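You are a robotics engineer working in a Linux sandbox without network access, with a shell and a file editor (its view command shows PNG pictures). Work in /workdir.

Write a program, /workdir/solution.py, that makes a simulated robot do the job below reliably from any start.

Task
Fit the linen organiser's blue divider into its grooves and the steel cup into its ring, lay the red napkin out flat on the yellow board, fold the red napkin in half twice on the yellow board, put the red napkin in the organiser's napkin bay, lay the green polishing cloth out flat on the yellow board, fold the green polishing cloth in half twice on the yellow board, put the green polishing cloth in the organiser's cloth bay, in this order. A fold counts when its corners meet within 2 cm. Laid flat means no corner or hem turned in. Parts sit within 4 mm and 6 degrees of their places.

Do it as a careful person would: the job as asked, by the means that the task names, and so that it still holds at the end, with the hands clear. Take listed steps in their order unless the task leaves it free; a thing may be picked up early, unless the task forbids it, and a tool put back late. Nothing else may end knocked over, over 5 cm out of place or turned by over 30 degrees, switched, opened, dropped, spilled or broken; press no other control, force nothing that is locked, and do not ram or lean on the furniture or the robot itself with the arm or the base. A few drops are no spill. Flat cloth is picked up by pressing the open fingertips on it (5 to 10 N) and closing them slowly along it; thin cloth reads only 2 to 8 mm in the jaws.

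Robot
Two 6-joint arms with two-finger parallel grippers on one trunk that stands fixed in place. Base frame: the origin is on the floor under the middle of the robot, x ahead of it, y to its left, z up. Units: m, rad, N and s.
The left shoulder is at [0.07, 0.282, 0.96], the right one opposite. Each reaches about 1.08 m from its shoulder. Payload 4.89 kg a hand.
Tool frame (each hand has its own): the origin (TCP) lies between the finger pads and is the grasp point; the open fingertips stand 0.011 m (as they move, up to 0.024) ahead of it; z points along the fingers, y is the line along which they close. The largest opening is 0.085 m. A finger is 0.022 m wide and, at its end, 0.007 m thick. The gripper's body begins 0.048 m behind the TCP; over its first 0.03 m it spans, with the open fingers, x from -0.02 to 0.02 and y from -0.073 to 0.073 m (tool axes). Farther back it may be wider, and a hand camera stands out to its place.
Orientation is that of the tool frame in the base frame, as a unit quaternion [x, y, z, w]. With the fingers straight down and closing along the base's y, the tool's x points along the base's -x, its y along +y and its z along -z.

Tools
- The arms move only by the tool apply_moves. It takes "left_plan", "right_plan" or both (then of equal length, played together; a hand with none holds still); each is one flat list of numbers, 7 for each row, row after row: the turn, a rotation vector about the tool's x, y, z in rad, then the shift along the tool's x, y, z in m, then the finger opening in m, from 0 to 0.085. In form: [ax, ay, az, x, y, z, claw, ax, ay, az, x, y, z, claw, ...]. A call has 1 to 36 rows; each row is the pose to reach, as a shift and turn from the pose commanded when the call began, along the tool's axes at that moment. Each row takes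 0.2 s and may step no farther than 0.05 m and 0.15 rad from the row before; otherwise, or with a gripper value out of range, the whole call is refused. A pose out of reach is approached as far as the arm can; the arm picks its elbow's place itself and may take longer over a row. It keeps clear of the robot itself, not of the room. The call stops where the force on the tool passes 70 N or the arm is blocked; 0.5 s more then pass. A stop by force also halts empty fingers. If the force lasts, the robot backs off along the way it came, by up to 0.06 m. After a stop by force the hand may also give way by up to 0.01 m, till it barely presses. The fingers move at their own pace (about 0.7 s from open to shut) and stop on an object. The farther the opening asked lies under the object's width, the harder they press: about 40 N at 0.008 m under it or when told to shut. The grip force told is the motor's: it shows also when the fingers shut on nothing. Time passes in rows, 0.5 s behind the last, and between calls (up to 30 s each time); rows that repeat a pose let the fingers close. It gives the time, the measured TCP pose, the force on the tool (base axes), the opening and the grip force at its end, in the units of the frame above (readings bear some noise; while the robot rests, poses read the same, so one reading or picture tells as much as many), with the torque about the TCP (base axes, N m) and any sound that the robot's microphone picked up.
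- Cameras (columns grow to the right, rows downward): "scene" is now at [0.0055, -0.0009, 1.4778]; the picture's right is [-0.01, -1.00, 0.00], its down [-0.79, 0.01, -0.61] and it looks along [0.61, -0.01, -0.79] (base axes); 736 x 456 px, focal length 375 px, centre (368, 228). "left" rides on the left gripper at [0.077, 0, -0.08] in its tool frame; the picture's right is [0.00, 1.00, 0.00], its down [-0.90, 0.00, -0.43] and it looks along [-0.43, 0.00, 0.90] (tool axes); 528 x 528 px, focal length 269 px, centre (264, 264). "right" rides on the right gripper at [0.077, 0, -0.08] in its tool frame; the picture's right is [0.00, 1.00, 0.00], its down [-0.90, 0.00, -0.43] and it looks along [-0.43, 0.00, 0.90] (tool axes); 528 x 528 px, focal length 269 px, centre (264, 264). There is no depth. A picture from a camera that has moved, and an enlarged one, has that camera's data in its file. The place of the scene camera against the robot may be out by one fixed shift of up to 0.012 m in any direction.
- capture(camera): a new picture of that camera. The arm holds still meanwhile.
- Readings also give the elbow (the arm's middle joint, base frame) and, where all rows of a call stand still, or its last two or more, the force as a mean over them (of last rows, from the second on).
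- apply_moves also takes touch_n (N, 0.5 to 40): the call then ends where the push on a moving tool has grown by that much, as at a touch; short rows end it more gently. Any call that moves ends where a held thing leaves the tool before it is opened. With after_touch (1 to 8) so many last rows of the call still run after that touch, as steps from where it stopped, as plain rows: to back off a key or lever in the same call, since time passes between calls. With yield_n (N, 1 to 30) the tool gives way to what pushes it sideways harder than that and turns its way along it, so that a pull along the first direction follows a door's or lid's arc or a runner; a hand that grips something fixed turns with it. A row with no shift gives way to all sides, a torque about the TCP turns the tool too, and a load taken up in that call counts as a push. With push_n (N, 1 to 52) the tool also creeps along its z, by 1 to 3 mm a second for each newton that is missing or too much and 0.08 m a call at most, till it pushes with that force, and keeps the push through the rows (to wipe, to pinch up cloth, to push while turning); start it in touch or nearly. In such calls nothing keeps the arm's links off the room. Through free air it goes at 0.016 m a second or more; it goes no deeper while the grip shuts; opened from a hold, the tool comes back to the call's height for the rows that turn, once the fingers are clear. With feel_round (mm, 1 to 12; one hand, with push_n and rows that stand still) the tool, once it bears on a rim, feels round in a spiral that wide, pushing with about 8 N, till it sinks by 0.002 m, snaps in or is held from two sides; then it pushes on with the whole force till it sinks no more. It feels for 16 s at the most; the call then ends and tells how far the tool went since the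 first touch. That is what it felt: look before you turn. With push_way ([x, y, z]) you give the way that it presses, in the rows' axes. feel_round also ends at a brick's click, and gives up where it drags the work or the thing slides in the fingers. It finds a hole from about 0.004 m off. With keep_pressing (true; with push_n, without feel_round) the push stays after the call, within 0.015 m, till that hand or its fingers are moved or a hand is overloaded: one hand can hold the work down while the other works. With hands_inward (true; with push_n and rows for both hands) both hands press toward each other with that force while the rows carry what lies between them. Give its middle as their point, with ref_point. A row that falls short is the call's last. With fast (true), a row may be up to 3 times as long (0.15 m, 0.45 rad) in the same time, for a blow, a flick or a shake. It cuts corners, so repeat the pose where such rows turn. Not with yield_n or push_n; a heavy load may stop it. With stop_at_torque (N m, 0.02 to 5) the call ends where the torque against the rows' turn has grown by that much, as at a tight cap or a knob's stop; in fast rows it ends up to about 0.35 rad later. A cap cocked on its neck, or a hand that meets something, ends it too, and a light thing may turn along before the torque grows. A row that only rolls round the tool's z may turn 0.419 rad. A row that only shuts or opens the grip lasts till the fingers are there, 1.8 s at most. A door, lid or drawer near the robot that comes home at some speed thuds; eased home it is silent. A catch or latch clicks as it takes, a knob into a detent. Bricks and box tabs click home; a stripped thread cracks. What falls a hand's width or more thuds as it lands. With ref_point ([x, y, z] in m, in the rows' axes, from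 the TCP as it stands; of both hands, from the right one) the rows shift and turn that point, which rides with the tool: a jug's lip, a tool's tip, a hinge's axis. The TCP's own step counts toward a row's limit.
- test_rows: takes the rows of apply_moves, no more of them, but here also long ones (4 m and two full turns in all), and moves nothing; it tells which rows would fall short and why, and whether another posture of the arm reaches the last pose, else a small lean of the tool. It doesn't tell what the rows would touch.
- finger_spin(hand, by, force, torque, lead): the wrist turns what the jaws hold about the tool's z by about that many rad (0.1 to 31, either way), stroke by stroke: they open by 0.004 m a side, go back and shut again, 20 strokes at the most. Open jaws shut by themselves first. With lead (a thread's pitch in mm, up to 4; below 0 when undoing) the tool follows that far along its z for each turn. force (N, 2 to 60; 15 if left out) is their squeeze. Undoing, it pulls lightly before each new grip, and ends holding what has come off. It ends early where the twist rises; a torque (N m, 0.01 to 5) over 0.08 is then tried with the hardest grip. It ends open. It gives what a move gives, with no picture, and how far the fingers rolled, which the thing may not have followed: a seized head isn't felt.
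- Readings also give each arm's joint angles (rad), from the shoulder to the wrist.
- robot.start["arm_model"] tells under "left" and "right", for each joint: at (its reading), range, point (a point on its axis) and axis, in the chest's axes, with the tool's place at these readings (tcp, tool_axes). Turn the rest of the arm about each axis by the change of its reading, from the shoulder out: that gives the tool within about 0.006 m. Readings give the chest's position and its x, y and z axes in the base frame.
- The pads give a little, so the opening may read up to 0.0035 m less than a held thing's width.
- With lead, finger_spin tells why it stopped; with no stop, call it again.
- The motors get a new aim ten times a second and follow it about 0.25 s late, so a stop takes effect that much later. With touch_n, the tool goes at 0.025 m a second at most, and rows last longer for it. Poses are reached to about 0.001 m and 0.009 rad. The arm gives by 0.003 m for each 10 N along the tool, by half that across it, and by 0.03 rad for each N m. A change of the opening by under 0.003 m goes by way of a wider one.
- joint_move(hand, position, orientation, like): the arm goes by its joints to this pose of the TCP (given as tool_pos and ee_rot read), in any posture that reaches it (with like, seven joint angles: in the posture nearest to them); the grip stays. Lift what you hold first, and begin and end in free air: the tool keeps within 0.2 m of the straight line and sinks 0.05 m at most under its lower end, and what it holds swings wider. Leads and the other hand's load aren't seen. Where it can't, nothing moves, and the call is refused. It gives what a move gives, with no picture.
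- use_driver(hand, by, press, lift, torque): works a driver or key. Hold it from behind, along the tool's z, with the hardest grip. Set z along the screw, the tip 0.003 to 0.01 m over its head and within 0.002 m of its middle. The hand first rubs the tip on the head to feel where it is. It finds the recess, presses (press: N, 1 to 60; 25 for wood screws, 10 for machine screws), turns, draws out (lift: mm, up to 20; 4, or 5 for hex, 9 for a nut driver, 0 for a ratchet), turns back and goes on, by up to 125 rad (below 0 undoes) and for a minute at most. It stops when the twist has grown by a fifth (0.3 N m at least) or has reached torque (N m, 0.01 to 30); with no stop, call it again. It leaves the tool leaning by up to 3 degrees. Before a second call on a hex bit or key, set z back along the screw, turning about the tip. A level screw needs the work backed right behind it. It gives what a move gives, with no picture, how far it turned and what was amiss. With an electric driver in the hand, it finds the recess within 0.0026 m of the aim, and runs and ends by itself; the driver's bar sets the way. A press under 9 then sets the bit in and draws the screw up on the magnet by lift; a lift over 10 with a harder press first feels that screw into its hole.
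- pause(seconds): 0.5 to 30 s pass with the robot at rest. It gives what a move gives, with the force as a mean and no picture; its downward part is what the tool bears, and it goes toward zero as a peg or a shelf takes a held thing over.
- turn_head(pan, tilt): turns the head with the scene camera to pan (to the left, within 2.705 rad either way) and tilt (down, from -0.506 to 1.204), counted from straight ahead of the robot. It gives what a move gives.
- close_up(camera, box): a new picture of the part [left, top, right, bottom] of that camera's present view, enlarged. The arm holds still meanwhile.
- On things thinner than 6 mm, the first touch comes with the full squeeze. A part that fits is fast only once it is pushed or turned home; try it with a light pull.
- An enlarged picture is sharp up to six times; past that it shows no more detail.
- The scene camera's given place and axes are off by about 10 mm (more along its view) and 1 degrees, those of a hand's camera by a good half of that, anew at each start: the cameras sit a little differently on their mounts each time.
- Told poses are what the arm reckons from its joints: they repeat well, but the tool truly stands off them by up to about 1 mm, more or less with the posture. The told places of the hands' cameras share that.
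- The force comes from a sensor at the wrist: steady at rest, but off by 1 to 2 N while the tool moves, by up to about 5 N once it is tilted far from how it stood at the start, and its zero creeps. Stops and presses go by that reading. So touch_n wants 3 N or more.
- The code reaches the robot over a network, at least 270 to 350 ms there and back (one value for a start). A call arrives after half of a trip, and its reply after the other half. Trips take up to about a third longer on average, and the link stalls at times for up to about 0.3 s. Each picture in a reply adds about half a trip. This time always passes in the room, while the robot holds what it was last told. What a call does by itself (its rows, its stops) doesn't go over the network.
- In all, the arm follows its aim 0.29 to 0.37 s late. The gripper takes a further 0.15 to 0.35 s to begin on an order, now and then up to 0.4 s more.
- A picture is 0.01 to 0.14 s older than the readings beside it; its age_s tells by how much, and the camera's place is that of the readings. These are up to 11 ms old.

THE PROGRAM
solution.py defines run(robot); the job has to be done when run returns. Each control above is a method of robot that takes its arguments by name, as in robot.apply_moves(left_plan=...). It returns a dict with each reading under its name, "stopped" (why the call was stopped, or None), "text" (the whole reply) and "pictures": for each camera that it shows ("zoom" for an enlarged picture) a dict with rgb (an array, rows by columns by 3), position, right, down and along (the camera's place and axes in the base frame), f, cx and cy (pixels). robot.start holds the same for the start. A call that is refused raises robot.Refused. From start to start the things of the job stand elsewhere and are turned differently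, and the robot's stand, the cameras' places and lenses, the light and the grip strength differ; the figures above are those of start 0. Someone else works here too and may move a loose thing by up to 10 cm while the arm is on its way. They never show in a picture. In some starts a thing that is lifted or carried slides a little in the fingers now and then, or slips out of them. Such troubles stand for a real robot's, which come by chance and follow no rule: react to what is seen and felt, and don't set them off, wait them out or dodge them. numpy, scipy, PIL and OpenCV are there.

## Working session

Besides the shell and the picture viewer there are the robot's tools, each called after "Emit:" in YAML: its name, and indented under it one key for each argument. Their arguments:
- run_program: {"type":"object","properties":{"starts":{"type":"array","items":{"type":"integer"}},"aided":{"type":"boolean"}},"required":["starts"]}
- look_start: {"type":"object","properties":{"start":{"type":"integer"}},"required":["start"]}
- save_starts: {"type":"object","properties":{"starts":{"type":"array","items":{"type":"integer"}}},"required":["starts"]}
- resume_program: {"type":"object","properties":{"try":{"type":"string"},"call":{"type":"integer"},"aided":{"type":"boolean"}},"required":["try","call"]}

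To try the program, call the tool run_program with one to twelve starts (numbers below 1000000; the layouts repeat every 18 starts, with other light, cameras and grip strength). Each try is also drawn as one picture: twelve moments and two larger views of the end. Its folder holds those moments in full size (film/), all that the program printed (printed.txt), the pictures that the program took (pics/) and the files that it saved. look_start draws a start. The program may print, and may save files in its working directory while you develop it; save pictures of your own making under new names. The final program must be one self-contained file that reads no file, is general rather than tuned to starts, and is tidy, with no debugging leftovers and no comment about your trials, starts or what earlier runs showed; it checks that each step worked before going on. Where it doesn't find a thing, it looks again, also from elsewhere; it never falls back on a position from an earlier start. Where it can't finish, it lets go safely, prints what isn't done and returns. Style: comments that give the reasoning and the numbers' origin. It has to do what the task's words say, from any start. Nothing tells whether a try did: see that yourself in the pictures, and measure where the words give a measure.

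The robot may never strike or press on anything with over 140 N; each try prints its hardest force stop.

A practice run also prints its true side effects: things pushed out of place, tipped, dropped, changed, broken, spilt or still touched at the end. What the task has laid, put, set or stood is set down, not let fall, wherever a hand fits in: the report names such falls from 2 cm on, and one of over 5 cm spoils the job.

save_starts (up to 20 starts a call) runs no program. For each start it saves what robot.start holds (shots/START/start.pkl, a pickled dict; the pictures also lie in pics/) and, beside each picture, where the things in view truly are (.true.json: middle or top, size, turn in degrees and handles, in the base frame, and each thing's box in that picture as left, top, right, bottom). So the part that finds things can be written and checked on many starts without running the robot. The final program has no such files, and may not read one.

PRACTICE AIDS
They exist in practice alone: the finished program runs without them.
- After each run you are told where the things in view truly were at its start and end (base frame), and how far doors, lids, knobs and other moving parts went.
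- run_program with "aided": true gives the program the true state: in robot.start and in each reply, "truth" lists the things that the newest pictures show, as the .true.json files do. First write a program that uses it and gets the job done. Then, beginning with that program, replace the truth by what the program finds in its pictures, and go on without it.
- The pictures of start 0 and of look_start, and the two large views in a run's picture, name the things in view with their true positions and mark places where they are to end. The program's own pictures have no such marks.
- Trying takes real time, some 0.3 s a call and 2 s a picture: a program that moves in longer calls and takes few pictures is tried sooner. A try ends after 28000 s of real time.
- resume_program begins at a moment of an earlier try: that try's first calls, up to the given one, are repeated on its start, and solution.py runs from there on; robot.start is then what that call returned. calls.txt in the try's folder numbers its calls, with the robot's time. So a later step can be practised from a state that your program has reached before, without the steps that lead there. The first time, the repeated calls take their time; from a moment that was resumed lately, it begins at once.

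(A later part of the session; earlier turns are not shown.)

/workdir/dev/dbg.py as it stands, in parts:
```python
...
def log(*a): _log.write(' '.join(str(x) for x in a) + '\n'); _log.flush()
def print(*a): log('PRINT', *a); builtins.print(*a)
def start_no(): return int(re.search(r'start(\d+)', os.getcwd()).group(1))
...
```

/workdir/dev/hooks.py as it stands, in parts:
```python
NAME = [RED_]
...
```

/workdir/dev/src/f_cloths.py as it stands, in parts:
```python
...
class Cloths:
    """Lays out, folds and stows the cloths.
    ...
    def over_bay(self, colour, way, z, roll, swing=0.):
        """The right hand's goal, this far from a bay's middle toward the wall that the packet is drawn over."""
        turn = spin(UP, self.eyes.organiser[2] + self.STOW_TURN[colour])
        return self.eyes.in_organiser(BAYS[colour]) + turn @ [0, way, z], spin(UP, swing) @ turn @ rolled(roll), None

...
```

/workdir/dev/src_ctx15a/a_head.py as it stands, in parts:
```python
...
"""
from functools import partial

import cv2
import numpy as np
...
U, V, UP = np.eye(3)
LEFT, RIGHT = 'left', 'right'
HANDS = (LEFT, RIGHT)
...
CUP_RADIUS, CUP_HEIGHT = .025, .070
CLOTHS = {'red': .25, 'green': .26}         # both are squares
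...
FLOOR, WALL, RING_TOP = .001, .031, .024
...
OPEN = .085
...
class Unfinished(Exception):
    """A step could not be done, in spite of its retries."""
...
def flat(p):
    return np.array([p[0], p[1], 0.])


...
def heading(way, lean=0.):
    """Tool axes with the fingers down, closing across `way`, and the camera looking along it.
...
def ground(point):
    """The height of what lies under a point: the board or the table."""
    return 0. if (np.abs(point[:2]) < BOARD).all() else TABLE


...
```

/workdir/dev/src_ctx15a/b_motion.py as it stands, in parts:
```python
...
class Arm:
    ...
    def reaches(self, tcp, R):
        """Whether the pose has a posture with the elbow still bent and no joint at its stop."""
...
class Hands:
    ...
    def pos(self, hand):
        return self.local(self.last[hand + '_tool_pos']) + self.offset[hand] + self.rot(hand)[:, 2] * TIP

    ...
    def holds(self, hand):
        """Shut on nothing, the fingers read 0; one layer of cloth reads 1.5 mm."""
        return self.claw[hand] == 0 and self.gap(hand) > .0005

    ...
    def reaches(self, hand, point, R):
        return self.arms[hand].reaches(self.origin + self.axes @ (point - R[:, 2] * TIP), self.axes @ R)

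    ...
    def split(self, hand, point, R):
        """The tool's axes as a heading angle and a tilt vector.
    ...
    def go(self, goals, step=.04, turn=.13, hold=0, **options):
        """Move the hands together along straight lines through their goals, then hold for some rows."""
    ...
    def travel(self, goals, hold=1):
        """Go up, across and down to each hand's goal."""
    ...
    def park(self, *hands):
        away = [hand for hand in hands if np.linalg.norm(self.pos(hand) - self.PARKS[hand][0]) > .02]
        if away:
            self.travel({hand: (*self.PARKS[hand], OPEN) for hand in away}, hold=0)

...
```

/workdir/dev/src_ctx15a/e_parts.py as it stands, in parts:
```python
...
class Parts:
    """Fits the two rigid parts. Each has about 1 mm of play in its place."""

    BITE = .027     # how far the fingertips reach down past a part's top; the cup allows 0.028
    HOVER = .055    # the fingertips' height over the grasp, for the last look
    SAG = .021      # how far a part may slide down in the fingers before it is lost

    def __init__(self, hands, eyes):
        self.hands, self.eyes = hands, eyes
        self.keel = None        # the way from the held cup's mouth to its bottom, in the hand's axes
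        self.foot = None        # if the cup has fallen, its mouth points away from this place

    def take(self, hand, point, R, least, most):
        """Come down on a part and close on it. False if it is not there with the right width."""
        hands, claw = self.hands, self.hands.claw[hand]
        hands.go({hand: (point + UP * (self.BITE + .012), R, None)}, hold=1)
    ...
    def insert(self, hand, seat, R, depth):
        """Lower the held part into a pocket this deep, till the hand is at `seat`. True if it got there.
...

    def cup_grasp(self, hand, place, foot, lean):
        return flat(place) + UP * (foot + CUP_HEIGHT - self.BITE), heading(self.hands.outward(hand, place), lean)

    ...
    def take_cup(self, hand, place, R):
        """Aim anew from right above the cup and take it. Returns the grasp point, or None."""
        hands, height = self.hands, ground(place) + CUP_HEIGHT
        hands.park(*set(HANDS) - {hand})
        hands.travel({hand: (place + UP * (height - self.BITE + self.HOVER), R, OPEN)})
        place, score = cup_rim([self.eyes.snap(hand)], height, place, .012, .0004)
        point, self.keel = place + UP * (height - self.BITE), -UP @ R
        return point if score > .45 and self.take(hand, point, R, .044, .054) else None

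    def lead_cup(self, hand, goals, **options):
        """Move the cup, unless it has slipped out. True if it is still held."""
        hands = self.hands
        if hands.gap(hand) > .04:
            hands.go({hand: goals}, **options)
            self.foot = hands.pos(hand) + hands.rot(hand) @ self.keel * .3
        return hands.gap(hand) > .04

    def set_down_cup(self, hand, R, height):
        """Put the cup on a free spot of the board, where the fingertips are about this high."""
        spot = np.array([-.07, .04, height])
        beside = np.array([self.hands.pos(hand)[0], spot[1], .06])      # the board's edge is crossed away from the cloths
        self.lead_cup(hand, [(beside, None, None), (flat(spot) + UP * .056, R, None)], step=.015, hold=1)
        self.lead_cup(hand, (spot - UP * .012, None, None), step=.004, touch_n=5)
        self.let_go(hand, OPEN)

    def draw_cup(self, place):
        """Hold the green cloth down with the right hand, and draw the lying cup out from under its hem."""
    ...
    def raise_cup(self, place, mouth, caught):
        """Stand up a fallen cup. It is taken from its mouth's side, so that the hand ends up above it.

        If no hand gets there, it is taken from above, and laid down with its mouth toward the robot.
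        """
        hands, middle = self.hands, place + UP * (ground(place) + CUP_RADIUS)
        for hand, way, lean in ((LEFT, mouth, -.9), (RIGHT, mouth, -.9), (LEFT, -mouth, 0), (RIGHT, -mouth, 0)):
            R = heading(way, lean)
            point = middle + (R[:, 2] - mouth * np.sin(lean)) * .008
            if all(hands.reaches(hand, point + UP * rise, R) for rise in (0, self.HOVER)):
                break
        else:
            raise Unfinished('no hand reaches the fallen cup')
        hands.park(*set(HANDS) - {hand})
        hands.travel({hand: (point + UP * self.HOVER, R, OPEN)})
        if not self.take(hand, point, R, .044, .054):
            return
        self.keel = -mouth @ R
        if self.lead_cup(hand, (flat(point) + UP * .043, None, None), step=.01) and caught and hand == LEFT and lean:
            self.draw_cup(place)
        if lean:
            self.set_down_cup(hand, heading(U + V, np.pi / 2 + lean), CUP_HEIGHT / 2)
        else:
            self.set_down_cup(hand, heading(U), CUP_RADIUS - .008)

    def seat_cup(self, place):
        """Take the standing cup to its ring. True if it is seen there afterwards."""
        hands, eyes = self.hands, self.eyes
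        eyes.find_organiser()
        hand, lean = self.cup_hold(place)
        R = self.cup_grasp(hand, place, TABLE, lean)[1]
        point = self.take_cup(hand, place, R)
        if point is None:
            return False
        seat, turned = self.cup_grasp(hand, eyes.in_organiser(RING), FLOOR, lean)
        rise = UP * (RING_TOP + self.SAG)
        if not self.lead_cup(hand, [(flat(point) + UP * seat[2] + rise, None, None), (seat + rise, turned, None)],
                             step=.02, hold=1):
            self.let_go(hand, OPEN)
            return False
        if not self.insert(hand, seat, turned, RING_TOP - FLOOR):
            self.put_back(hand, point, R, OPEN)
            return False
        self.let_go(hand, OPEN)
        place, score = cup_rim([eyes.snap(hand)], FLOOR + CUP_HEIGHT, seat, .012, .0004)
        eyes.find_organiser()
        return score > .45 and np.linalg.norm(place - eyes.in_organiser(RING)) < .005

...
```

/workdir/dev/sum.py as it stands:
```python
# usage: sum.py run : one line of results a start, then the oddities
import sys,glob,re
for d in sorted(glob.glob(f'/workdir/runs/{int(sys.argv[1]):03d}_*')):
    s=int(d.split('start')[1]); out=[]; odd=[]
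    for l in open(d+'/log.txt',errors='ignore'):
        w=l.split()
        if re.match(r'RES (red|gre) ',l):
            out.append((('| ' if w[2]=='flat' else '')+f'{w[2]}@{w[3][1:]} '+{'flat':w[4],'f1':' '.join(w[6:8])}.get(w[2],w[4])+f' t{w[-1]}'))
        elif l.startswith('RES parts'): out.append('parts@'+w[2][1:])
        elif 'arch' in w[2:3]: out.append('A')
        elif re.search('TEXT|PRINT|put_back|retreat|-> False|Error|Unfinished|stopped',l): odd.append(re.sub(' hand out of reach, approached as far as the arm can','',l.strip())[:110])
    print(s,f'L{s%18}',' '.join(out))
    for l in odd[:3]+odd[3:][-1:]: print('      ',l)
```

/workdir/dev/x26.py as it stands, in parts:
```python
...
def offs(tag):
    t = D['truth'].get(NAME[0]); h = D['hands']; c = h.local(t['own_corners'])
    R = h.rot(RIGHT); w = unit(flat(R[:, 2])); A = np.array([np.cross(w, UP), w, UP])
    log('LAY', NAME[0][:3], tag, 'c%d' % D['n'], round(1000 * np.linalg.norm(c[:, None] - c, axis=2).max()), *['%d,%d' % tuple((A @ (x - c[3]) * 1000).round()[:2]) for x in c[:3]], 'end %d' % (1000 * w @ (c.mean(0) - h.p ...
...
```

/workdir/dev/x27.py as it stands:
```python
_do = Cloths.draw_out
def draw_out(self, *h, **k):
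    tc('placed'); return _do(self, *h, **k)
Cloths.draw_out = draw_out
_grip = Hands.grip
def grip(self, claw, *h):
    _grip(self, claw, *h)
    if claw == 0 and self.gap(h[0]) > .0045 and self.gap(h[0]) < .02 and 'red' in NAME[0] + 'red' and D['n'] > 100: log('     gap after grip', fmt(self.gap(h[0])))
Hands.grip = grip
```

View /tmp/m.png

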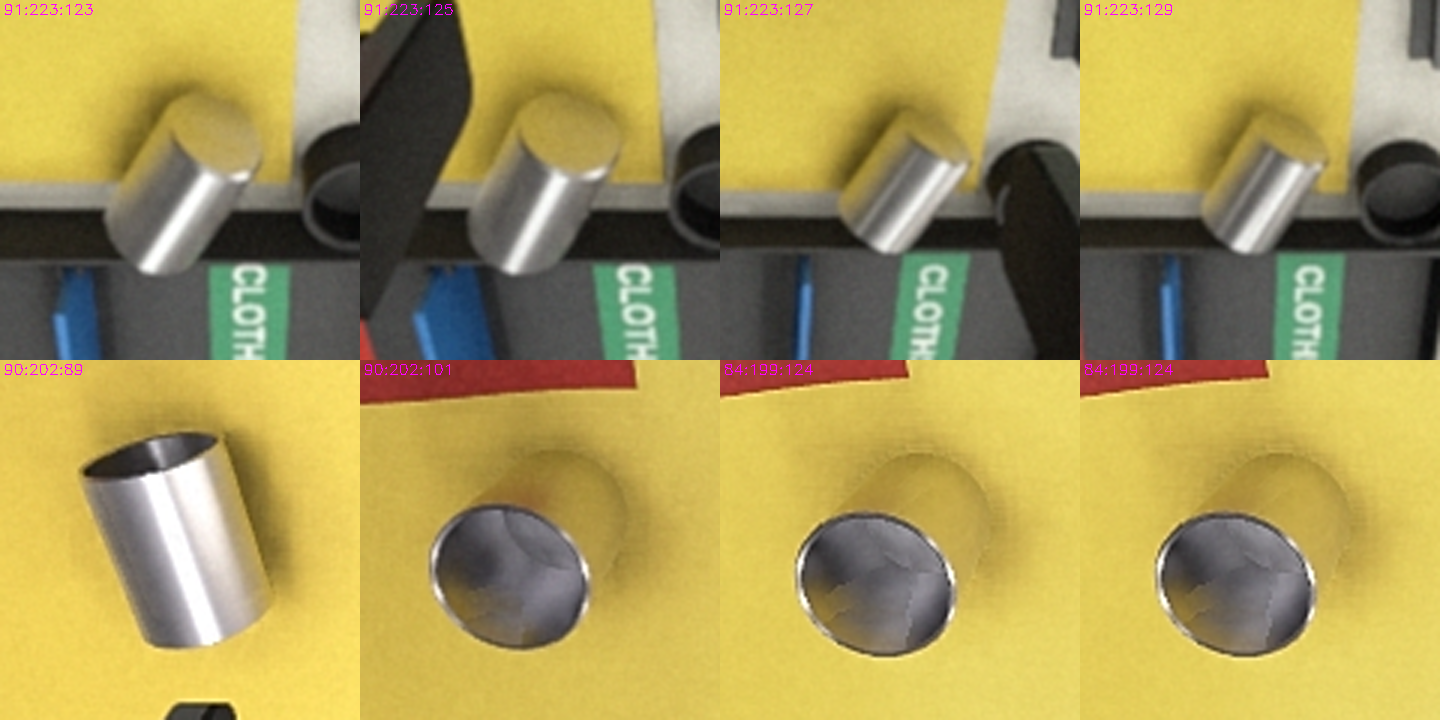

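```bash
cd /workdir/dev; python3 - <<'EOF'
p='src/e_parts.py'; s=open(p).read()
old=s[s.index("        hands, middle = self.hands, place + UP * (ground(place) + CUP_RADIUS)"):s.index("    def seat_cup")]
new='''        hands, holds = self.hands, [(-mouth, lean) for lean in (0, .3, -.3)]
        if place[0] + mouth[0] * .07 < self.FRONT:
            holds.insert(0, (mouth, -.9))
        for (way, lean), hand in product(holds, HANDS):
            point, R = place + UP * (self.under(place) + CUP_RADIUS - .008 * np.cos(lean)), heading(way, lean)
            if all(hands.reaches(hand, point + UP * rise, R) for rise in (0, self.HOVER)):
                break
        else:
            raise Unfinished('no hand reaches the fallen cup')
        hands.park(*set(HANDS) - {hand})
        hands.travel({hand: (point + UP * self.HOVER, R, OPEN)})
        if not self.take(hand, point, R, .044, .054):
            return
        self.keel = -mouth @ R
        if way is mouth:
            if self.lead_cup(hand, (flat(point) + UP * .043, None, None), step=.01) and caught and hand == LEFT:
                self.draw_cup(place)
            self.set_down_cup(hand, heading(U + V, np.pi / 2 + lean), CUP_HEIGHT / 2)
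        else:
            self.lead_cup(hand, (flat(point) + UP * .06, None, None), step=.01)
            self.set_down_cup(hand, heading(U, lean), CUP_RADIUS - .008)

'''
s=s.replace(old,new)
s=s.replace('''    SAG = .021      # how far a part may slide down in the fingers before it is lost
''','''    SAG = .021      # how far a part may slide down in the fingers before it is lost
    FRONT = .11     # the u where the organiser's ring begins
''')
s=s.replace('''    def cup_grasp(self, hand, place, foot, lean):''','''    def under(self, place):
        """The height of what the cup rests on. One that has slipped out may be in the organiser."""
        return FLOOR if place[0] > self.FRONT else ground(place)

    def cup_grasp(self, hand, place, foot, lean):''')
s=s.replace("hands, height = self.hands, ground(place) + CUP_HEIGHT","hands, height = self.hands, self.under(place) + CUP_HEIGHT")
open(p,'w').write(s)
p='src/a_head.py'; s=open(p).read()
s=s.replace("from functools import partial\n","from functools import partial\nfrom itertools import product\n")
open(p,'w').write(s)
EOF
cat > x28.py <<'EOF'
# repeated green lay-downs with sideways strokes
_ld = Cloths.lay_down
VARS = {'A': (0, 0, 0), 'B': (-.015, .005, .01), 'C': (-.02, .015, .015), 'D': (.012, -.005, -.008)}
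def lay(self, colour, var):
    hands, hang = self.hands, CLOTHS[colour] / 2 - self.BITE
    a, b, c = VARS[var]
    def goal(du, *x):
        p, R, _ = self.over_bay(colour, *x); return p + U * du, R, None
    for stance in ((.7, 0), (.9, 0), (1.1, 0), (1.1, -.2)):
        beyond = goal(a, .105, WALL + hang + .02, *stance)
        if hands.reaches(RIGHT, *beyond[:2]): break
    hands.go({RIGHT: [goal(0, -.02, .18, .7), beyond]}, step=.02, hold=2)
    offs(var + ' hang')
    far = hands.pos(RIGHT)[1] - goal(0, 0, 0, 0)[0][1] - .002
    hands.go({RIGHT: [goal(a, far, WALL + hang - .015, *stance), goal(b, .03, WALL + .06, .7), goal(c, -.032, .042, .55)]}, step=.01, hold=1)
    t = D['truth'].get(NAME[0]); offs(var + ' laid top%d' % round((t['top_z'] - hands.origin[2]) * 1000))
def lay_down(self, colour):
    if colour == 'red': return _ld(self, colour)
    k = start_no() % 4
    for var in ('ABCDABCDABCD'[k:k + 7] + 'B'):
        lay(self, colour, var)
Cloths.lay_down = lay_down
EOF
./mk.sh dbg.py hooks.py t3.py x26.py x27.py x28.py
```

```text
ok
```

Emit:
run_program:
  starts: [223,206,222,229,230,231,232,233,234,235,236,237]
  aided: true

```text
start 223: the program ran to its end; ended at 971 s after 361 calls; force stops 0; side effects: none; picture: runs/092_start223/film.png
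truly, at the start (base frame, m): divider middle [0.829, -0.052, 0.773], turned -42.0 degrees; straw cup middle [0.739, 0.035, 0.775], turned 137.0 degrees; red napkin middle [0.437, -0.04, 0.739], its own corners [[0.266, -0.015, 0.711], [0.409, -0.199, 0.705], [0.606, -0.074, 0.749], [0.467, 0.133, 0.741]], 100% lying open; yellow board top [0.686, -0.187, 0.744], turned -45.0 degrees; organiser's napkin bay top [0.834, -0.406, 0.745], turned -45.0 degrees; green polishing cloth middle [0.591, 0.119, 0.74], its own corners [[0.413, 0.13, 0.707], [0.561, -0.063, 0.742], [0.771, 0.095, 0.741], [0.61, 0.292, 0.717]], 100% lying open; organiser's cloth bay top [0.957, -0.283, 0.745], turned -45.0 degrees; measure leaflet middle [0.92, 0.353, 0.873], turned 45.0 degrees; linen organiser middle [0.875, -0.324, 0.757], turned -45.0 degrees; divider rest middle [0.829, -0.052, 0.75], turned -42.0 degrees; valve spring middle [0.969, -0.007, 0.763], turned 135.0 degrees; plunger middle [1.025, 0.049, 0.777], turned 135.0 degrees
truly, at the end (base frame, m): divider middle [0.897, -0.345, 0.772], turned -45.0 degrees; straw cup middle [0.916, -0.159, 0.78], turned 124.0 degrees; red napkin middle [0.823, -0.402, 0.749], its own corners [[0.908, -0.396, 0.746], [0.901, -0.406, 0.748], [0.899, -0.397, 0.752], [0.908, -0.398, 0.746]], 27% lying open; yellow board top [0.686, -0.187, 0.744], turned -45.0 degrees; organiser's napkin bay top [0.834, -0.406, 0.745], turned -45.0 degrees; green polishing cloth middle [0.964, -0.29, 0.749], its own corners [[0.96, -0.195, 0.747], [0.971, -0.204, 0.751], [0.963, -0.21, 0.753], [0.963, -0.204, 0.746]], 28% lying open; organiser's cloth bay top [0.957, -0.283, 0.745], turned -45.0 degrees; linen organiser middle [0.875, -0.324, 0.757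], turned -45.0 degrees

start 206: the program ran to its end; ended at 1005 s after 359 calls; force stops 0; side effects: none; picture: runs/092_start206/film.png
truly, at the start (base frame, m): divider middle [0.911, 0.092, 0.773], turned -51.0 degrees; straw cup middle [0.788, 0.189, 0.775], turned 136.0 degrees; red napkin middle [0.517, 0.116, 0.74], its own corners [[0.341, 0.119, 0.717], [0.5, -0.06, 0.739], [0.69, 0.106, 0.741], [0.527, 0.288, 0.729]], 100% lying open; yellow board top [0.757, -0.045, 0.744], turned -45.0 degrees; organiser's napkin bay top [0.905, -0.264, 0.745], turned -45.0 degrees; green polishing cloth middle [0.656, 0.266, 0.739], its own corners [[0.473, 0.259, 0.716], [0.647, 0.082, 0.742], [0.837, 0.263, 0.741], [0.666, 0.436, 0.71]], 100% lying open; organiser's cloth bay top [1.028, -0.141, 0.745], turned -45.0 degrees; linen organiser middle [0.946, -0.182, 0.757], turned -45.0 degrees; divider rest middle [0.911, 0.092, 0.75], turned -51.0 degrees
truly, at the end (base frame, m): divider middle [0.969, -0.203, 0.772], turned -45.0 degrees; straw cup middle [0.991, -0.018, 0.78], turned 125.0 degrees; red napkin middle [0.898, -0.263, 0.749], its own corners [[0.987, -0.263, 0.747], [0.981, -0.269, 0.748], [0.976, -0.263, 0.75], [0.978, -0.258, 0.746]], 27% lying open; yellow board top [0.757, -0.045, 0.744], turned -45.0 degrees; organiser's napkin bay top [0.906, -0.264, 0.745], turned -45.0 degrees; green polishing cloth middle [1.042, -0.151, 0.75], its own corners [[1.025, -0.057, 0.746], [1.042, -0.063, 0.749], [1.036, -0.069, 0.75], [1.046, -0.073, 0.746]], 28% lying open; organiser's cloth bay top [1.03, -0.142, 0.745], turned -45.0 degrees; linen organiser middle [0.947, -0.182, 0.757], turned -45.0 degrees

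start 222: the program ran to its end; ended at 912 s after 328 calls; force stops 0; side effects: none; picture: runs/092_start222/film.png
truly, at the start (base frame, m): divider middle [0.799, 0.198, 0.773], turned -44.0 degrees; straw cup middle [0.707, 0.283, 0.775], turned 127.0 degrees; red napkin middle [0.408, 0.184, 0.739], its own corners [[0.239, 0.186, 0.706], [0.419, 0.014, 0.717], [0.58, 0.193, 0.748], [0.394, 0.358, 0.74]], 100% lying open; yellow board top [0.651, 0.061, 0.744], turned -45.0 degrees; organiser's napkin bay top [0.799, -0.158, 0.745], turned -45.0 degrees; green polishing cloth middle [0.553, 0.373, 0.739], its own corners [[0.373, 0.362, 0.711], [0.542, 0.189, 0.743], [0.733, 0.37, 0.741], [0.561, 0.546, 0.715]], 99% lying open; organiser's cloth bay top [0.922, -0.035, 0.745], turned -45.0 degrees; linen organiser middle [0.84, -0.076, 0.757], turned -45.0 degrees; divider rest middle [0.799, 0.198, 0.75], turned -44.0 degrees; measure leaflet middle [0.885, 0.6, 0.873], turned 45.0 degrees
truly, at the end (base frame, m): divider middle [0.861, -0.096, 0.772], turned -45.0 degrees; straw cup middle [0.881, 0.089, 0.78], turned 118.0 degrees; red napkin middle [0.785, -0.155, 0.751], its own corners [[0.869, -0.154, 0.746], [0.868, -0.16, 0.747], [0.865, -0.15, 0.754], [0.863, -0.149, 0.746]], 28% lying open; yellow board top [0.651, 0.061, 0.744], turned -45.0 degrees; organiser's napkin bay top [0.8, -0.158, 0.745], turned -45.0 degrees; green polishing cloth middle [0.934, -0.044, 0.75], its own corners [[0.926, 0.049, 0.746], [0.935, 0.044, 0.749], [0.929, 0.042, 0.75], [0.937, 0.036, 0.746]], 28% lying open; organiser's cloth bay top [0.923, -0.035, 0.745], turned -45.0 degrees; linen organiser middle [0.84, -0.076, 0.757],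 turned -45.0 degrees

start 229: the program ran to its end; ended at 968 s after 364 calls; force stops 0; side effects: none; picture: runs/092_start229/film.png
truly, at the start (base frame, m): divider middle [0.826, 0.169, 0.773], turned -39.0 degrees; straw cup middle [0.732, 0.253, 0.775], turned 137.0 degrees; red napkin middle [0.433, 0.167, 0.739], its own corners [[0.251, 0.179, 0.734], [0.425, 0.002, 0.71], [0.605, 0.154, 0.746], [0.443, 0.341, 0.738]], 100% lying open; yellow board top [0.686, 0.025, 0.744], turned -45.0 degrees; organiser's napkin bay top [0.834, -0.194, 0.745], turned -45.0 degrees; green polishing cloth middle [0.593, 0.34, 0.739], its own corners [[0.408, 0.34, 0.721], [0.581, 0.156, 0.742], [0.774, 0.335, 0.741], [0.595, 0.504, 0.705]], 100% lying open; organiser's cloth bay top [0.957, -0.071, 0.745], turned -45.0 degrees; measure leaflet middle [0.92, 0.565, 0.873], turned 45.0 degrees; divider rest middle [0.826, 0.169, 0.75], turned -39.0 degrees
truly, at the end (base frame, m): divider middle [0.896, -0.133, 0.772], turned -45.0 degrees; straw cup middle [0.917, 0.052, 0.78], turned 143.0 degrees; red napkin middle [0.825, -0.19, 0.752], its own corners [[0.911, -0.193, 0.747], [0.904, -0.201, 0.747], [0.902, -0.192, 0.75], [0.902, -0.189, 0.746]], 27% lying open; yellow board top [0.686, 0.025, 0.744], turned -45.0 degrees; organiser's napkin bay top [0.834, -0.194, 0.745], turned -45.0 degrees; green polishing cloth middle [0.97, -0.079, 0.75], its own corners [[0.967, 0.012, 0.747], [0.969, 0.008, 0.749], [0.964, 0.007, 0.75], [0.968, 0.003, 0.746]], 27% lying open; organiser's cloth bay top [0.958, -0.071, 0.745], turned -45.0 degrees; linen organiser middle [0.875, -0.111, 0.757], turned -45.0 degrees

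start 230: the program ran to its end; ended at 948 s after 344 calls; force stops 0; side effects: none; picture: runs/092_start230/film.png
truly, at the start (base frame, m): divider middle [0.866, 0.052, 0.773], turned -47.0 degrees; straw cup middle [0.788, 0.214, 0.775], turned -17.0 degrees; red napkin middle [0.467, 0.05, 0.738], its own corners [[0.296, 0.069, 0.71], [0.47, -0.106, 0.698], [0.638, 0.038, 0.747], [0.473, 0.224, 0.74]], 98% lying open; yellow board top [0.721, -0.081, 0.744], turned -45.0 degrees; organiser's napkin bay top [0.87, -0.3, 0.745], turned -45.0 degrees; green polishing cloth middle [0.609, 0.184, 0.741], its own corners [[0.419, 0.199, 0.738], [0.585, 0.0, 0.746], [0.789, 0.166, 0.741], [0.623, 0.366, 0.741]], 100% lying open; organiser's cloth bay top [0.993, -0.177, 0.745], turned -45.0 degrees; linen organiser middle [0.91, -0.217, 0.757], turned -45.0 degrees; measure leaflet middle [0.956, 0.459, 0.873], turned 45.0 degrees; divider rest middle [0.866, 0.052, 0.75], turned -47.0 degrees
truly, at the end (base frame, m): divider middle [0.933, -0.239, 0.772], turned -45.0 degrees; straw cup middle [0.952, -0.053, 0.78], turned -27.0 degrees; red napkin middle [0.86, -0.295, 0.749], its own corners [[0.948, -0.299, 0.747], [0.944, -0.304, 0.748], [0.941, -0.297, 0.749], [0.938, -0.294, 0.746]], 29% lying open; yellow board top [0.721, -0.081, 0.744], turned -45.0 degrees; organiser's napkin bay top [0.87, -0.3, 0.745], turned -45.0 degrees; green polishing cloth middle [1.01, -0.188, 0.751], its own corners [[1.003, -0.097, 0.747], [1.013, -0.104, 0.749], [0.996, -0.103, 0.749], [1.007, -0.102, 0.746]], 27% lying open; organiser's cloth bay top [0.993, -0.177, 0.745], turned -45.0 degrees; linen organiser middle [0.911, -0.218, 0.757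], turned -45.0 degrees

start 231: the program ran to its end; ended at 980 s after 347 calls; force stops 0; side effects: none; picture: runs/092_start231/film.png
truly, at the start (base frame, m): divider middle [0.795, 0.131, 0.773], turned -45.0 degrees; straw cup middle [0.694, 0.227, 0.775], turned 135.0 degrees; red napkin middle [0.384, 0.131, 0.737], its own corners [[0.214, 0.138, 0.705], [0.395, -0.032, 0.708], [0.556, 0.133, 0.741], [0.382, 0.298, 0.719]], 96% lying open; yellow board top [0.651, -0.01, 0.744], turned -45.0 degrees; organiser's napkin bay top [0.799, -0.229, 0.745], turned -45.0 degrees; green polishing cloth middle [0.533, 0.282, 0.739], its own corners [[0.35, 0.28, 0.715], [0.519, 0.098, 0.742], [0.713, 0.275, 0.741], [0.541, 0.46, 0.722]], 100% lying open; organiser's cloth bay top [0.922, -0.106, 0.745], turned -45.0 degrees; measure leaflet middle [0.885, 0.529, 0.873], turned 45.0 degrees; divider rest middle [0.795, 0.131, 0.75], turned -45.0 degrees
truly, at the end (base frame, m): divider middle [0.862, -0.169, 0.772], turned -45.0 degrees; straw cup middle [0.881, 0.017, 0.78], turned 142.0 degrees; red napkin middle [0.788, -0.225, 0.75], its own corners [[0.873, -0.226, 0.746], [0.869, -0.235, 0.748], [0.869, -0.228, 0.749], [0.868, -0.22, 0.746]], 28% lying open; yellow board top [0.651, -0.01, 0.744], turned -45.0 degrees; organiser's napkin bay top [0.799, -0.229, 0.745], turned -45.0 degrees; green polishing cloth middle [0.936, -0.117, 0.751], its own corners [[0.931, -0.028, 0.748], [0.939, -0.031, 0.749], [0.928, -0.03, 0.751], [0.934, -0.033, 0.746]], 27% lying open; organiser's cloth bay top [0.922, -0.106, 0.745], turned -45.0 degrees; linen organiser middle [0.84, -0.147, 0.757], turned -45.0 degrees

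start 232: the program ran to its end; ended at 918 s after 342 calls; force stops 0; side effects: none; picture: runs/092_start232/film.png
truly, at the start (base frame, m): divider middle [0.761, 0.025, 0.773], turned -43.0 degrees; straw cup middle [0.657, 0.113, 0.775], turned 131.0 degrees; red napkin middle [0.361, 0.035, 0.739], its own corners [[0.179, 0.032, 0.733], [0.358, -0.141, 0.731], [0.534, 0.035, 0.741], [0.358, 0.208, 0.73]], 100% lying open; yellow board top [0.615, -0.116, 0.744], turned -45.0 degrees; organiser's napkin bay top [0.764, -0.335, 0.745], turned -45.0 degrees; green polishing cloth middle [0.511, 0.171, 0.741], its own corners [[0.32, 0.162, 0.739], [0.511, -0.013, 0.747], [0.692, 0.177, 0.741], [0.503, 0.351, 0.73]], 100% lying open; organiser's cloth bay top [0.887, -0.212, 0.745], turned -45.0 degrees; linen organiser middle [0.804, -0.253, 0.757], turned -45.0 degrees; divider rest middle [0.761, 0.025, 0.75], turned -43.0 degrees
truly, at the end (base frame, m): divider middle [0.826, -0.273, 0.772], turned -45.0 degrees; straw cup middle [0.846, -0.089, 0.78], turned 118.0 degrees; red napkin middle [0.752, -0.331, 0.751], its own corners [[0.838, -0.339, 0.747], [0.83, -0.344, 0.748], [0.83, -0.335, 0.753], [0.829, -0.335, 0.746]], 26% lying open; yellow board top [0.615, -0.116, 0.744], turned -45.0 degrees; organiser's napkin bay top [0.764, -0.335, 0.745], turned -45.0 degrees; green polishing cloth middle [0.895, -0.219, 0.749], its own corners [[0.894, -0.127, 0.748], [0.899, -0.131, 0.749], [0.892, -0.137, 0.751], [0.895, -0.134, 0.746]], 28% lying open; organiser's cloth bay top [0.887, -0.212, 0.745], turned -45.0 degrees; linen organiser middle [0.805, -0.253, 0.757], turned -45.0 degrees

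start 233: the program ran to its end; ended at 875 s after 327 calls; force stops 0; side effects: none; picture: runs/092_start233/film.png
truly, at the start (base frame, m): divider middle [0.798, 0.194, 0.773], turned -47.0 degrees; straw cup middle [0.711, 0.286, 0.775], turned 142.0 degrees; red napkin middle [0.392, 0.211, 0.739], its own corners [[0.22, 0.205, 0.712], [0.387, 0.042, 0.718], [0.565, 0.206, 0.741], [0.395, 0.385, 0.732]], 100% lying open; yellow board top [0.651, 0.061, 0.744], turned -45.0 degrees; organiser's napkin bay top [0.799, -0.158, 0.745], turned -45.0 degrees; green polishing cloth middle [0.551, 0.351, 0.741], its own corners [[0.361, 0.326, 0.742], [0.567, 0.167, 0.747], [0.73, 0.373, 0.741], [0.532, 0.524, 0.717]], 100% lying open; organiser's cloth bay top [0.922, -0.035, 0.745], turned -45.0 degrees; linen organiser middle [0.84, -0.076, 0.757], turned -45.0 degrees; divider rest middle [0.798, 0.194, 0.75], turned -47.0 degrees
truly, at the end (base frame, m): divider middle [0.861, -0.097, 0.772], turned -45.0 degrees; straw cup middle [0.88, 0.087, 0.78], turned 131.0 degrees; red napkin middle [0.79, -0.159, 0.749], its own corners [[0.878, -0.158, 0.747], [0.872, -0.164, 0.747], [0.869, -0.157, 0.749], [0.871, -0.155, 0.746]], 27% lying open; yellow board top [0.651, 0.061, 0.744], turned -45.0 degrees; organiser's napkin bay top [0.799, -0.158, 0.745], turned -45.0 degrees; green polishing cloth middle [0.937, -0.04, 0.75], its own corners [[0.93, 0.053, 0.748], [0.938, 0.047, 0.749], [0.929, 0.044, 0.751], [0.932, 0.045, 0.746]], 29% lying open; organiser's cloth bay top [0.922, -0.035, 0.745], turned -45.0 degrees; linen organiser middle [0.84, -0.076, 0.757], turned -45.0 degrees

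start 234: the program ran to its end; ended at 965 s after 354 calls; force stops 0; side effects: none; picture: runs/092_start234/film.png
truly, at the start (base frame, m): divider middle [0.856, 0.049, 0.773], turned -47.0 degrees; straw cup middle [0.77, 0.16, 0.775], turned 129.0 degrees; red napkin middle [0.476, 0.061, 0.739], its own corners [[0.304, 0.094, 0.717], [0.448, -0.091, 0.698], [0.644, 0.02, 0.747], [0.512, 0.231, 0.741]], 100% lying open; yellow board top [0.721, -0.081, 0.744], turned -45.0 degrees; organiser's napkin bay top [0.87, -0.3, 0.745], turned -45.0 degrees; green polishing cloth middle [0.612, 0.219, 0.739], its own corners [[0.43, 0.203, 0.715], [0.611, 0.035, 0.745], [0.792, 0.225, 0.741], [0.616, 0.388, 0.709]], 100% lying open; organiser's cloth bay top [0.993, -0.177, 0.745], turned -45.0 degrees; linen organiser middle [0.91, -0.217, 0.757], turned -45.0 degrees
truly, at the end (base frame, m): divider middle [0.932, -0.238, 0.772], turned -45.0 degrees; straw cup middle [0.952, -0.053, 0.78], turned 118.0 degrees; red napkin middle [0.855, -0.296, 0.75], its own corners [[0.94, -0.3, 0.746], [0.937, -0.305, 0.748], [0.935, -0.299, 0.754], [0.935, -0.294, 0.746]], 28% lying open; yellow board top [0.721, -0.081, 0.744], turned -45.0 degrees; organiser's napkin bay top [0.87, -0.3, 0.745], turned -45.0 degrees; green polishing cloth middle [1.006, -0.186, 0.749], its own corners [[1.003, -0.094, 0.747], [1.007, -0.099, 0.749], [1.003, -0.102, 0.75], [1.007, -0.103, 0.746]], 27% lying open; organiser's cloth bay top [0.993, -0.177, 0.745], turned -45.0 degrees; linen organiser middle [0.91, -0.217, 0.757], turned -45.0 degrees

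start 235: the program ran to its end; ended at 916 s after 342 calls; force stops 0; side effects: none; picture: runs/092_start235/film.png
truly, at the start (base frame, m): divider middle [0.868, 0.121, 0.773], turned -44.0 degrees; straw cup middle [0.769, 0.215, 0.775], turned 140.0 degrees; red napkin middle [0.487, 0.099, 0.738], its own corners [[0.322, 0.108, 0.701], [0.502, -0.064, 0.709], [0.659, 0.104, 0.745], [0.476, 0.273, 0.741]], 96% lying open; yellow board top [0.721, -0.01, 0.744], turned -45.0 degrees; organiser's napkin bay top [0.87, -0.229, 0.745], turned -45.0 degrees; green polishing cloth middle [0.625, 0.293, 0.74], its own corners [[0.435, 0.277, 0.734], [0.632, 0.109, 0.747], [0.806, 0.306, 0.741], [0.618, 0.464, 0.711]], 100% lying open; organiser's cloth bay top [0.993, -0.106, 0.745], turned -45.0 degrees; measure leaflet middle [0.956, 0.529, 0.873], turned 45.0 degrees; linen organiser middle [0.91, -0.147, 0.757], turned -45.0 degrees
truly, at the end (base frame, m): divider middle [0.931, -0.168, 0.772], turned -45.0 degrees; straw cup middle [0.951, 0.017, 0.78], turned 145.0 degrees; red napkin middle [0.852, -0.223, 0.752], its own corners [[0.938, -0.23, 0.747], [0.932, -0.24, 0.747], [0.933, -0.232, 0.749], [0.927, -0.226, 0.746]], 27% lying open; yellow board top [0.721, -0.01, 0.744], turned -45.0 degrees; organiser's napkin bay top [0.87, -0.229, 0.745], turned -45.0 degrees; green polishing cloth middle [1.007, -0.113, 0.75], its own corners [[0.997, -0.02, 0.747], [1.009, -0.027, 0.749], [1.002, -0.03, 0.751], [1.004, -0.029, 0.746]], 28% lying open; organiser's cloth bay top [0.993, -0.106, 0.745], turned -45.0 degrees; linen organiser middle [0.91, -0.147, 0.757], turned -45.0 degrees

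start 236: the program ran to its end; ended at 946 s after 350 calls; force stops 0; side effects: none; picture: runs/092_start236/film.png
truly, at the start (base frame, m): divider middle [0.832, 0.082, 0.773], turned -40.0 degrees; straw cup middle [0.745, 0.177, 0.775], turned 142.0 degrees; red napkin middle [0.439, 0.084, 0.739], its own corners [[0.259, 0.099, 0.727], [0.435, -0.075, 0.702], [0.61, 0.069, 0.748], [0.449, 0.258, 0.741]], 100% lying open; yellow board top [0.686, -0.045, 0.744], turned -45.0 degrees; organiser's napkin bay top [0.834, -0.264, 0.745], turned -45.0 degrees; green polishing cloth middle [0.578, 0.249, 0.739], its own corners [[0.409, 0.26, 0.698], [0.542, 0.069, 0.741], [0.756, 0.22, 0.741], [0.603, 0.429, 0.732]], 100% lying open; organiser's cloth bay top [0.957, -0.141, 0.745], turned -45.0 degrees; linen organiser middle [0.875, -0.182, 0.757], turned -45.0 degrees; divider rest middle [0.832, 0.082, 0.75], turned -40.0 degrees; measure leaflet middle [0.92, 0.494, 0.873], turned 45.0 degrees
truly, at the end (base frame, m): divider middle [0.898, -0.204, 0.772], turned -45.0 degrees; straw cup middle [0.917, -0.018, 0.78], turned 132.0 degrees; red napkin middle [0.831, -0.264, 0.75], its own corners [[0.915, -0.257, 0.747], [0.912, -0.265, 0.748], [0.911, -0.257, 0.749], [0.912, -0.251, 0.746]], 27% lying open; yellow board top [0.686, -0.045, 0.744], turned -45.0 degrees; organiser's napkin bay top [0.835, -0.265, 0.745], turned -45.0 degrees; green polishing cloth middle [0.971, -0.155, 0.751], its own corners [[0.966, -0.065, 0.748], [0.975, -0.07, 0.749], [0.965, -0.07, 0.75], [0.965, -0.073, 0.746]], 27% lying open; organiser's cloth bay top [0.958, -0.142, 0.745], turned -45.0 degrees; linen organiser middle [0.876, -0.183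, 0.757], turned -45.0 degrees

start 237: the program ran to its end; ended at 1028 s after 377 calls; force stops 0; side effects: none; picture: runs/092_start237/film.png
truly, at the start (base frame, m): divider middle [0.796, 0.122, 0.773], turned -44.0 degrees; straw cup middle [0.684, 0.228, 0.775], turned 147.0 degrees; red napkin middle [0.421, 0.115, 0.74], its own corners [[0.251, 0.095, 0.709], [0.443, -0.061, 0.74], [0.592, 0.143, 0.746], [0.39, 0.287, 0.74]], 100% lying open; yellow board top [0.651, -0.01, 0.744], turned -45.0 degrees; organiser's napkin bay top [0.799, -0.229, 0.745], turned -45.0 degrees; green polishing cloth middle [0.553, 0.311, 0.738], its own corners [[0.377, 0.292, 0.707], [0.549, 0.128, 0.742], [0.733, 0.314, 0.741], [0.562, 0.476, 0.703]], 98% lying open; organiser's cloth bay top [0.922, -0.106, 0.745], turned -45.0 degrees; linen organiser middle [0.84, -0.147, 0.757], turned -45.0 degrees; divider rest middle [0.796, 0.122, 0.75], turned -44.0 degrees
truly, at the end (base frame, m): divider middle [0.861, -0.167, 0.772], turned -45.0 degrees; straw cup middle [0.881, 0.018, 0.78], turned 151.0 degrees; red napkin middle [0.787, -0.224, 0.752], its own corners [[0.871, -0.227, 0.747], [0.866, -0.235, 0.748], [0.868, -0.228, 0.749], [0.863, -0.225, 0.746]], 27% lying open; yellow board top [0.651, -0.01, 0.744], turned -45.0 degrees; organiser's napkin bay top [0.799, -0.229, 0.745], turned -45.0 degrees; green polishing cloth middle [0.938, -0.116, 0.75], its own corners [[0.933, -0.027, 0.748], [0.942, -0.031, 0.749], [0.934, -0.03, 0.75], [0.934, -0.031, 0.746]], 28% lying open; organiser's cloth bay top [0.922, -0.106, 0.745], turned -45.0 degrees; linen organiser middle [0.84, -0.147, 0.757], turned -45.0 degrees
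```

```bash
cd /workdir/dev; python3 sum.py 92; cat > lv2.py <<'EOF'
import sys,glob,re,numpy as np
S={}
for d in sorted(glob.glob(f'/workdir/runs/{int(sys.argv[1]):03d}_*')):
    out=[]
    for l in open(d+'/log.txt',errors='ignore'):
        w=l.split()
        if l.startswith('LAY gre') and w[3]=='hang': h=int(w[6].split(',')[0])
        if l.startswith('LAY gre') and w[3]=='laid':
            c=np.array([x.split(',') for x in w[7:10]],int); out.append(f'{w[2]} {w[6]:>2}({h:3d}>{c[0,0]:3d},{c[2,0]:3d})'); S.setdefault(w[2],[]).append([int(w[6]),*c.ravel(),int(w[4][3:]),int(w[-1])])
    print(d[-3:],*out)
for k,a in sorted(S.items()): print(k,len(a),np.round(np.mean(a,0),1),np.round(np.std(a,0),1))
EOF
python3 lv2.py 92
```

```text
206 L8 parts@125 | flat@162 247 t4 f1@189 -2,-1 -1,0 t14 f2@208 8 t24 bay@232 12 t23 | flat@269 257 t4 f1@296 0,-7 -3,-3 t14 f2@315 10 t24 bay@358 26 t28
       c84 TEXT left: row 3 (row 3: joint 3 at its end (1 is at the shoulder); short by 0.01 m and 0.0 rad)
       c242 TEXT stopped in row 2 (left hand): the held thing left the tool; the commanded pose is now the measured o
       c341 TEXT right: row 15 (row 15: joint 3 at its end (1 is at the shoulder); short by 0.005 m and 0.017 rad)
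       c349 TEXT right: row 15 (row 15: joint 3 at its end (1 is at the shoulder); short by 0.006 m and 0.017 rad)
222 L6 parts@104 | flat@137 244 t12 f1@164 -1,-1 0,3 t17 f2@183 12 t40 bay@207 13 t38 | flat@238 255 t8 f1@265 0,-4 -6,0 t16 f2@284 10 t26 bay@327 17 t24
223 L7 parts@143 | flat@176 243 t9 f1@203 -1,3 -1,-1 t17 f2@222 9 t31 bay@246 12 t30 | flat@271 249 t13 f1@298 -2,-2 -7,-4 t18 f2@317 9 t37 bay@360 16 t25
       c38 TEXT left: row 11 (row 11: joint 3 at its end (1 is at the shoulder); short by 0.011 m and 0.0 rad)
       c47 TEXT stopped in row 1 (right hand): the held thing left the tool; the commanded pose is now the measured o
       c56 TEXT left: row 11 (row 11: joint 3 at its end (1 is at the shoulder); short by 0.011 m and 0.0 rad)
       c104 TEXT left: row 3 (row 3: joint 3 at its end (1 is at the shoulder); short by 0.01 m and 0.0 rad)
229 L13 parts@146 | flat@179 246 t5 f1@206 -1,0 -1,1 t16 f2@225 9 t35 bay@249 12 t35 | flat@274 255 t7 f1@301 1,-5 -3,3 t16 f2@320 9 t27 bay@363 9 t25
       c47 TEXT stopped in row 1 (left hand): the held thing left the tool; the commanded pose is now the measured on
230 L14 parts@126 | flat@159 248 t5 f1@186 -1,-4 -1,1 t15 f2@205 6 t26 bay@229 12 t23 | flat@254 252 t9 f1@281 1,-3 -2,2 t16 f2@300 10 t34 bay@343 17 t30
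231 L15 parts@129 | flat@162 248 t5 f1@189 0,-1 0,4 t16 f2@208 14 t35 bay@232 15 t29 | flat@257 255 t6 f1@284 0,-3 -3,4 t16 f2@303 12 t36 bay@346 11 t33
232 L16 parts@125 | flat@158 248 t4 f1@185 0,-1 -1,1 t15 f2@204 9 t36 bay@228 11 t32 | flat@252 257 t5 f1@279 1,-6 -1,-3 t17 f2@298 8 t25 bay@341 11 t23
       c217 TEXT right: row 19 (row 19: the arm would meet the robot's body; short by 0.014 m and 0.0 rad)
       c219 TEXT right: row 8 (row 8: the arm would meet the robot's body; short by 0.006 m and 0.0 rad)
       c317 TEXT right: row 19 (row 19: the arm would meet the robot's body; short by 0.017 m and 0.0 rad)
       c319 TEXT right: row 8 (row 8: the arm would meet the robot's body; short by 0.006 m and 0.0 rad)
233 L17 parts@104 | flat@137 249 t5 f1@164 -2,1 -2,2 t16 f2@183 8 t26 bay@207 9 t26 | flat@237 260 t5 f1@264 -4,-2 -3,-1 t16 f2@283 9 t29 bay@326 10 t26
234 L0 parts@130 | flat@163 247 t6 f1@190 -1,-2 -1,1 t16 f2@209 9 t33 bay@233 11 t29 | flat@264 255 t9 f1@291 -1,-6 -5,-1 t16 f2@310 8 t25 bay@353 10 t22
235 L1 parts@125 | flat@151 248 t3 f1@178 1,-2 -1,3 t16 f2@197 8 t35 bay@221 15 t34 | flat@252 257 t7 f1@279 1,-6 -2,1 t15 f2@298 9 t25 bay@341 14 t24
236 L2 parts@126 | flat@159 247 t7 f1@186 -3,0 -1,2 t16 f2@205 10 t33 bay@235 14 t31 | flat@260 256 t7 f1@287 -4,3 -7,1 t17 f2@306 14 t44 bay@349 11 t32
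237 L3 parts@127 | flat@160 248 t5 f1@187 0,0 -3,3 t17 f2@206 10 t40 bay@230 11 t35 | flat@255 254 t8 f1@282 -2,2 -6,5 t18 f2@301 17 t39 bay@376 10 t26
       888 c339 retreat green -> None
206 C 10(-24> -9,  1) D 11(-24>-11, -1) A 13(-24>-13, -1) B 16(-26>-13,  0) C 16(-24>-13, -1) D 15(-27>-14, -1) A 23(-30>-23, -8) B 28(-34>-27,-11)
222 C  9(-23> -8, -4) D 11(-24>-10, -6) A 10(-26> -9, -4) B 11(-26>-10, -4) C 12(-26>-11, -4) D 12(-26>-11, -5) A 13(-27>-11, -5) B 16(-28>-16, -8)
223 D 10(-23> -6,  1) A 12(-27> -7,  3) B 12(-27> -7,  4) C 12(-25> -6,  4) D 14(-25> -9,  3) A 15(-27> -8,  4) B 15(-29> -8,  4) B 16(-29> -8,  5)
229 B  7(-18> -6, -4) C  7(-21> -6, -4) D 42(-32>-42,-40) A 43(-42>-42,-40) B  9(-36> -8, -5) C  8(-26> -8, -5) D 41(-37>-41,-39) B 10(-37> -8, -5)
230 C 18( -7> -4, -8) D 18(-12> -6,-11) A 17(-12> -6, -9) B 18(-13> -6, -8) C 18(-11> -6, -8) D 16(-13> -6, -8) A 15(-12> -7, -7) B 16(-11> -6, -6)
231 D 11(-16> -5, -8) A 11(-15> -6, -7) B 11(-15> -6, -6) C 11(-14> -6, -7) D 10(-16> -5, -6) A 11(-15> -5, -6) B  9(-15> -6, -6) B 10(-13> -6, -6)
232 A  8( -6> -6, -2) B  8( -6> -6, -1) C  7( -5> -5, -1) D  8( -6> -5, -1) A  8( -6> -6,  0) B  8( -6> -6,  0) C  9( -6> -6,  0) B  8( -7> -6,  0)
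233 B  9(-14> -6, -1) C 10(-21> -6,  1) D 11(-22> -6, -1) A  9(-21> -6, -1) B 10(-21> -6,  0) C 10(-23> -6, -1) D 10(-22> -6, -1) B 10(-21> -6,  1)
234 C  9(-17> -8, -2) D  9(-25> -8, -4) A 10(-31> -9, -3) B 10(-29> -8, -4) C 10(-21>-10, -3) D 10(-30> -9, -5) A 10(-28> -9, -4) B 10(-29> -9, -4)
235 D 13(-35>-13, -5) A 14(-37>-14, -5) B 13(-29>-13, -3) C 13(-30>-13, -3) D 14(-36>-13, -4) A 15(-37>-15, -4) B 15(-30>-12, -1) B 14(-30>-11,  0)
236 A 13(-22>-12, -8) B 10(-26> -7, -3) C 12(-23> -9, -2) D  9(-26> -6, -3) A 11(-23> -6, -1) B  9(-22> -6, -3) C 11(-20> -6, -2) B 11(-19> -5, -1)
237 B  9(-11> -3, -1) C 10( -6> -4, -1) D 10( -8> -5, -3) A 11( -6> -4, -1) B 11( -8> -4, -1) C 11(-12> -6, -2) D 11(-14> -5, -1) B 11( -9> -4, -1)
A 21 [ 13.9 -10.7   3.4  -1.    5.5  -5.2  -0.2  60.   94.6] [7.3 8.2 2.2 8.7 1.8 8.5 3.4 1.7 1.8]
B 32 [11.9 -8.1  3.1  1.6  5.7 -2.5 -0.2 59.9 93.1] [4.1 4.4 2.2 4.  1.8 3.6 3.  1.9 2.2]
C 21 [11.1 -7.4  2.9  1.4  5.5 -2.5 -0.7 60.2 90.9] [3.  2.5 1.7 2.6 2.2 2.9 3.8 1.7 2.5]
D 22 [ 14.4 -11.    3.7  -2.1   5.5  -6.8  -0.5  59.9  95.1] [ 8.9 10.1  1.7 11.3  1.7 10.8  3.2  1.9  2. ]
```

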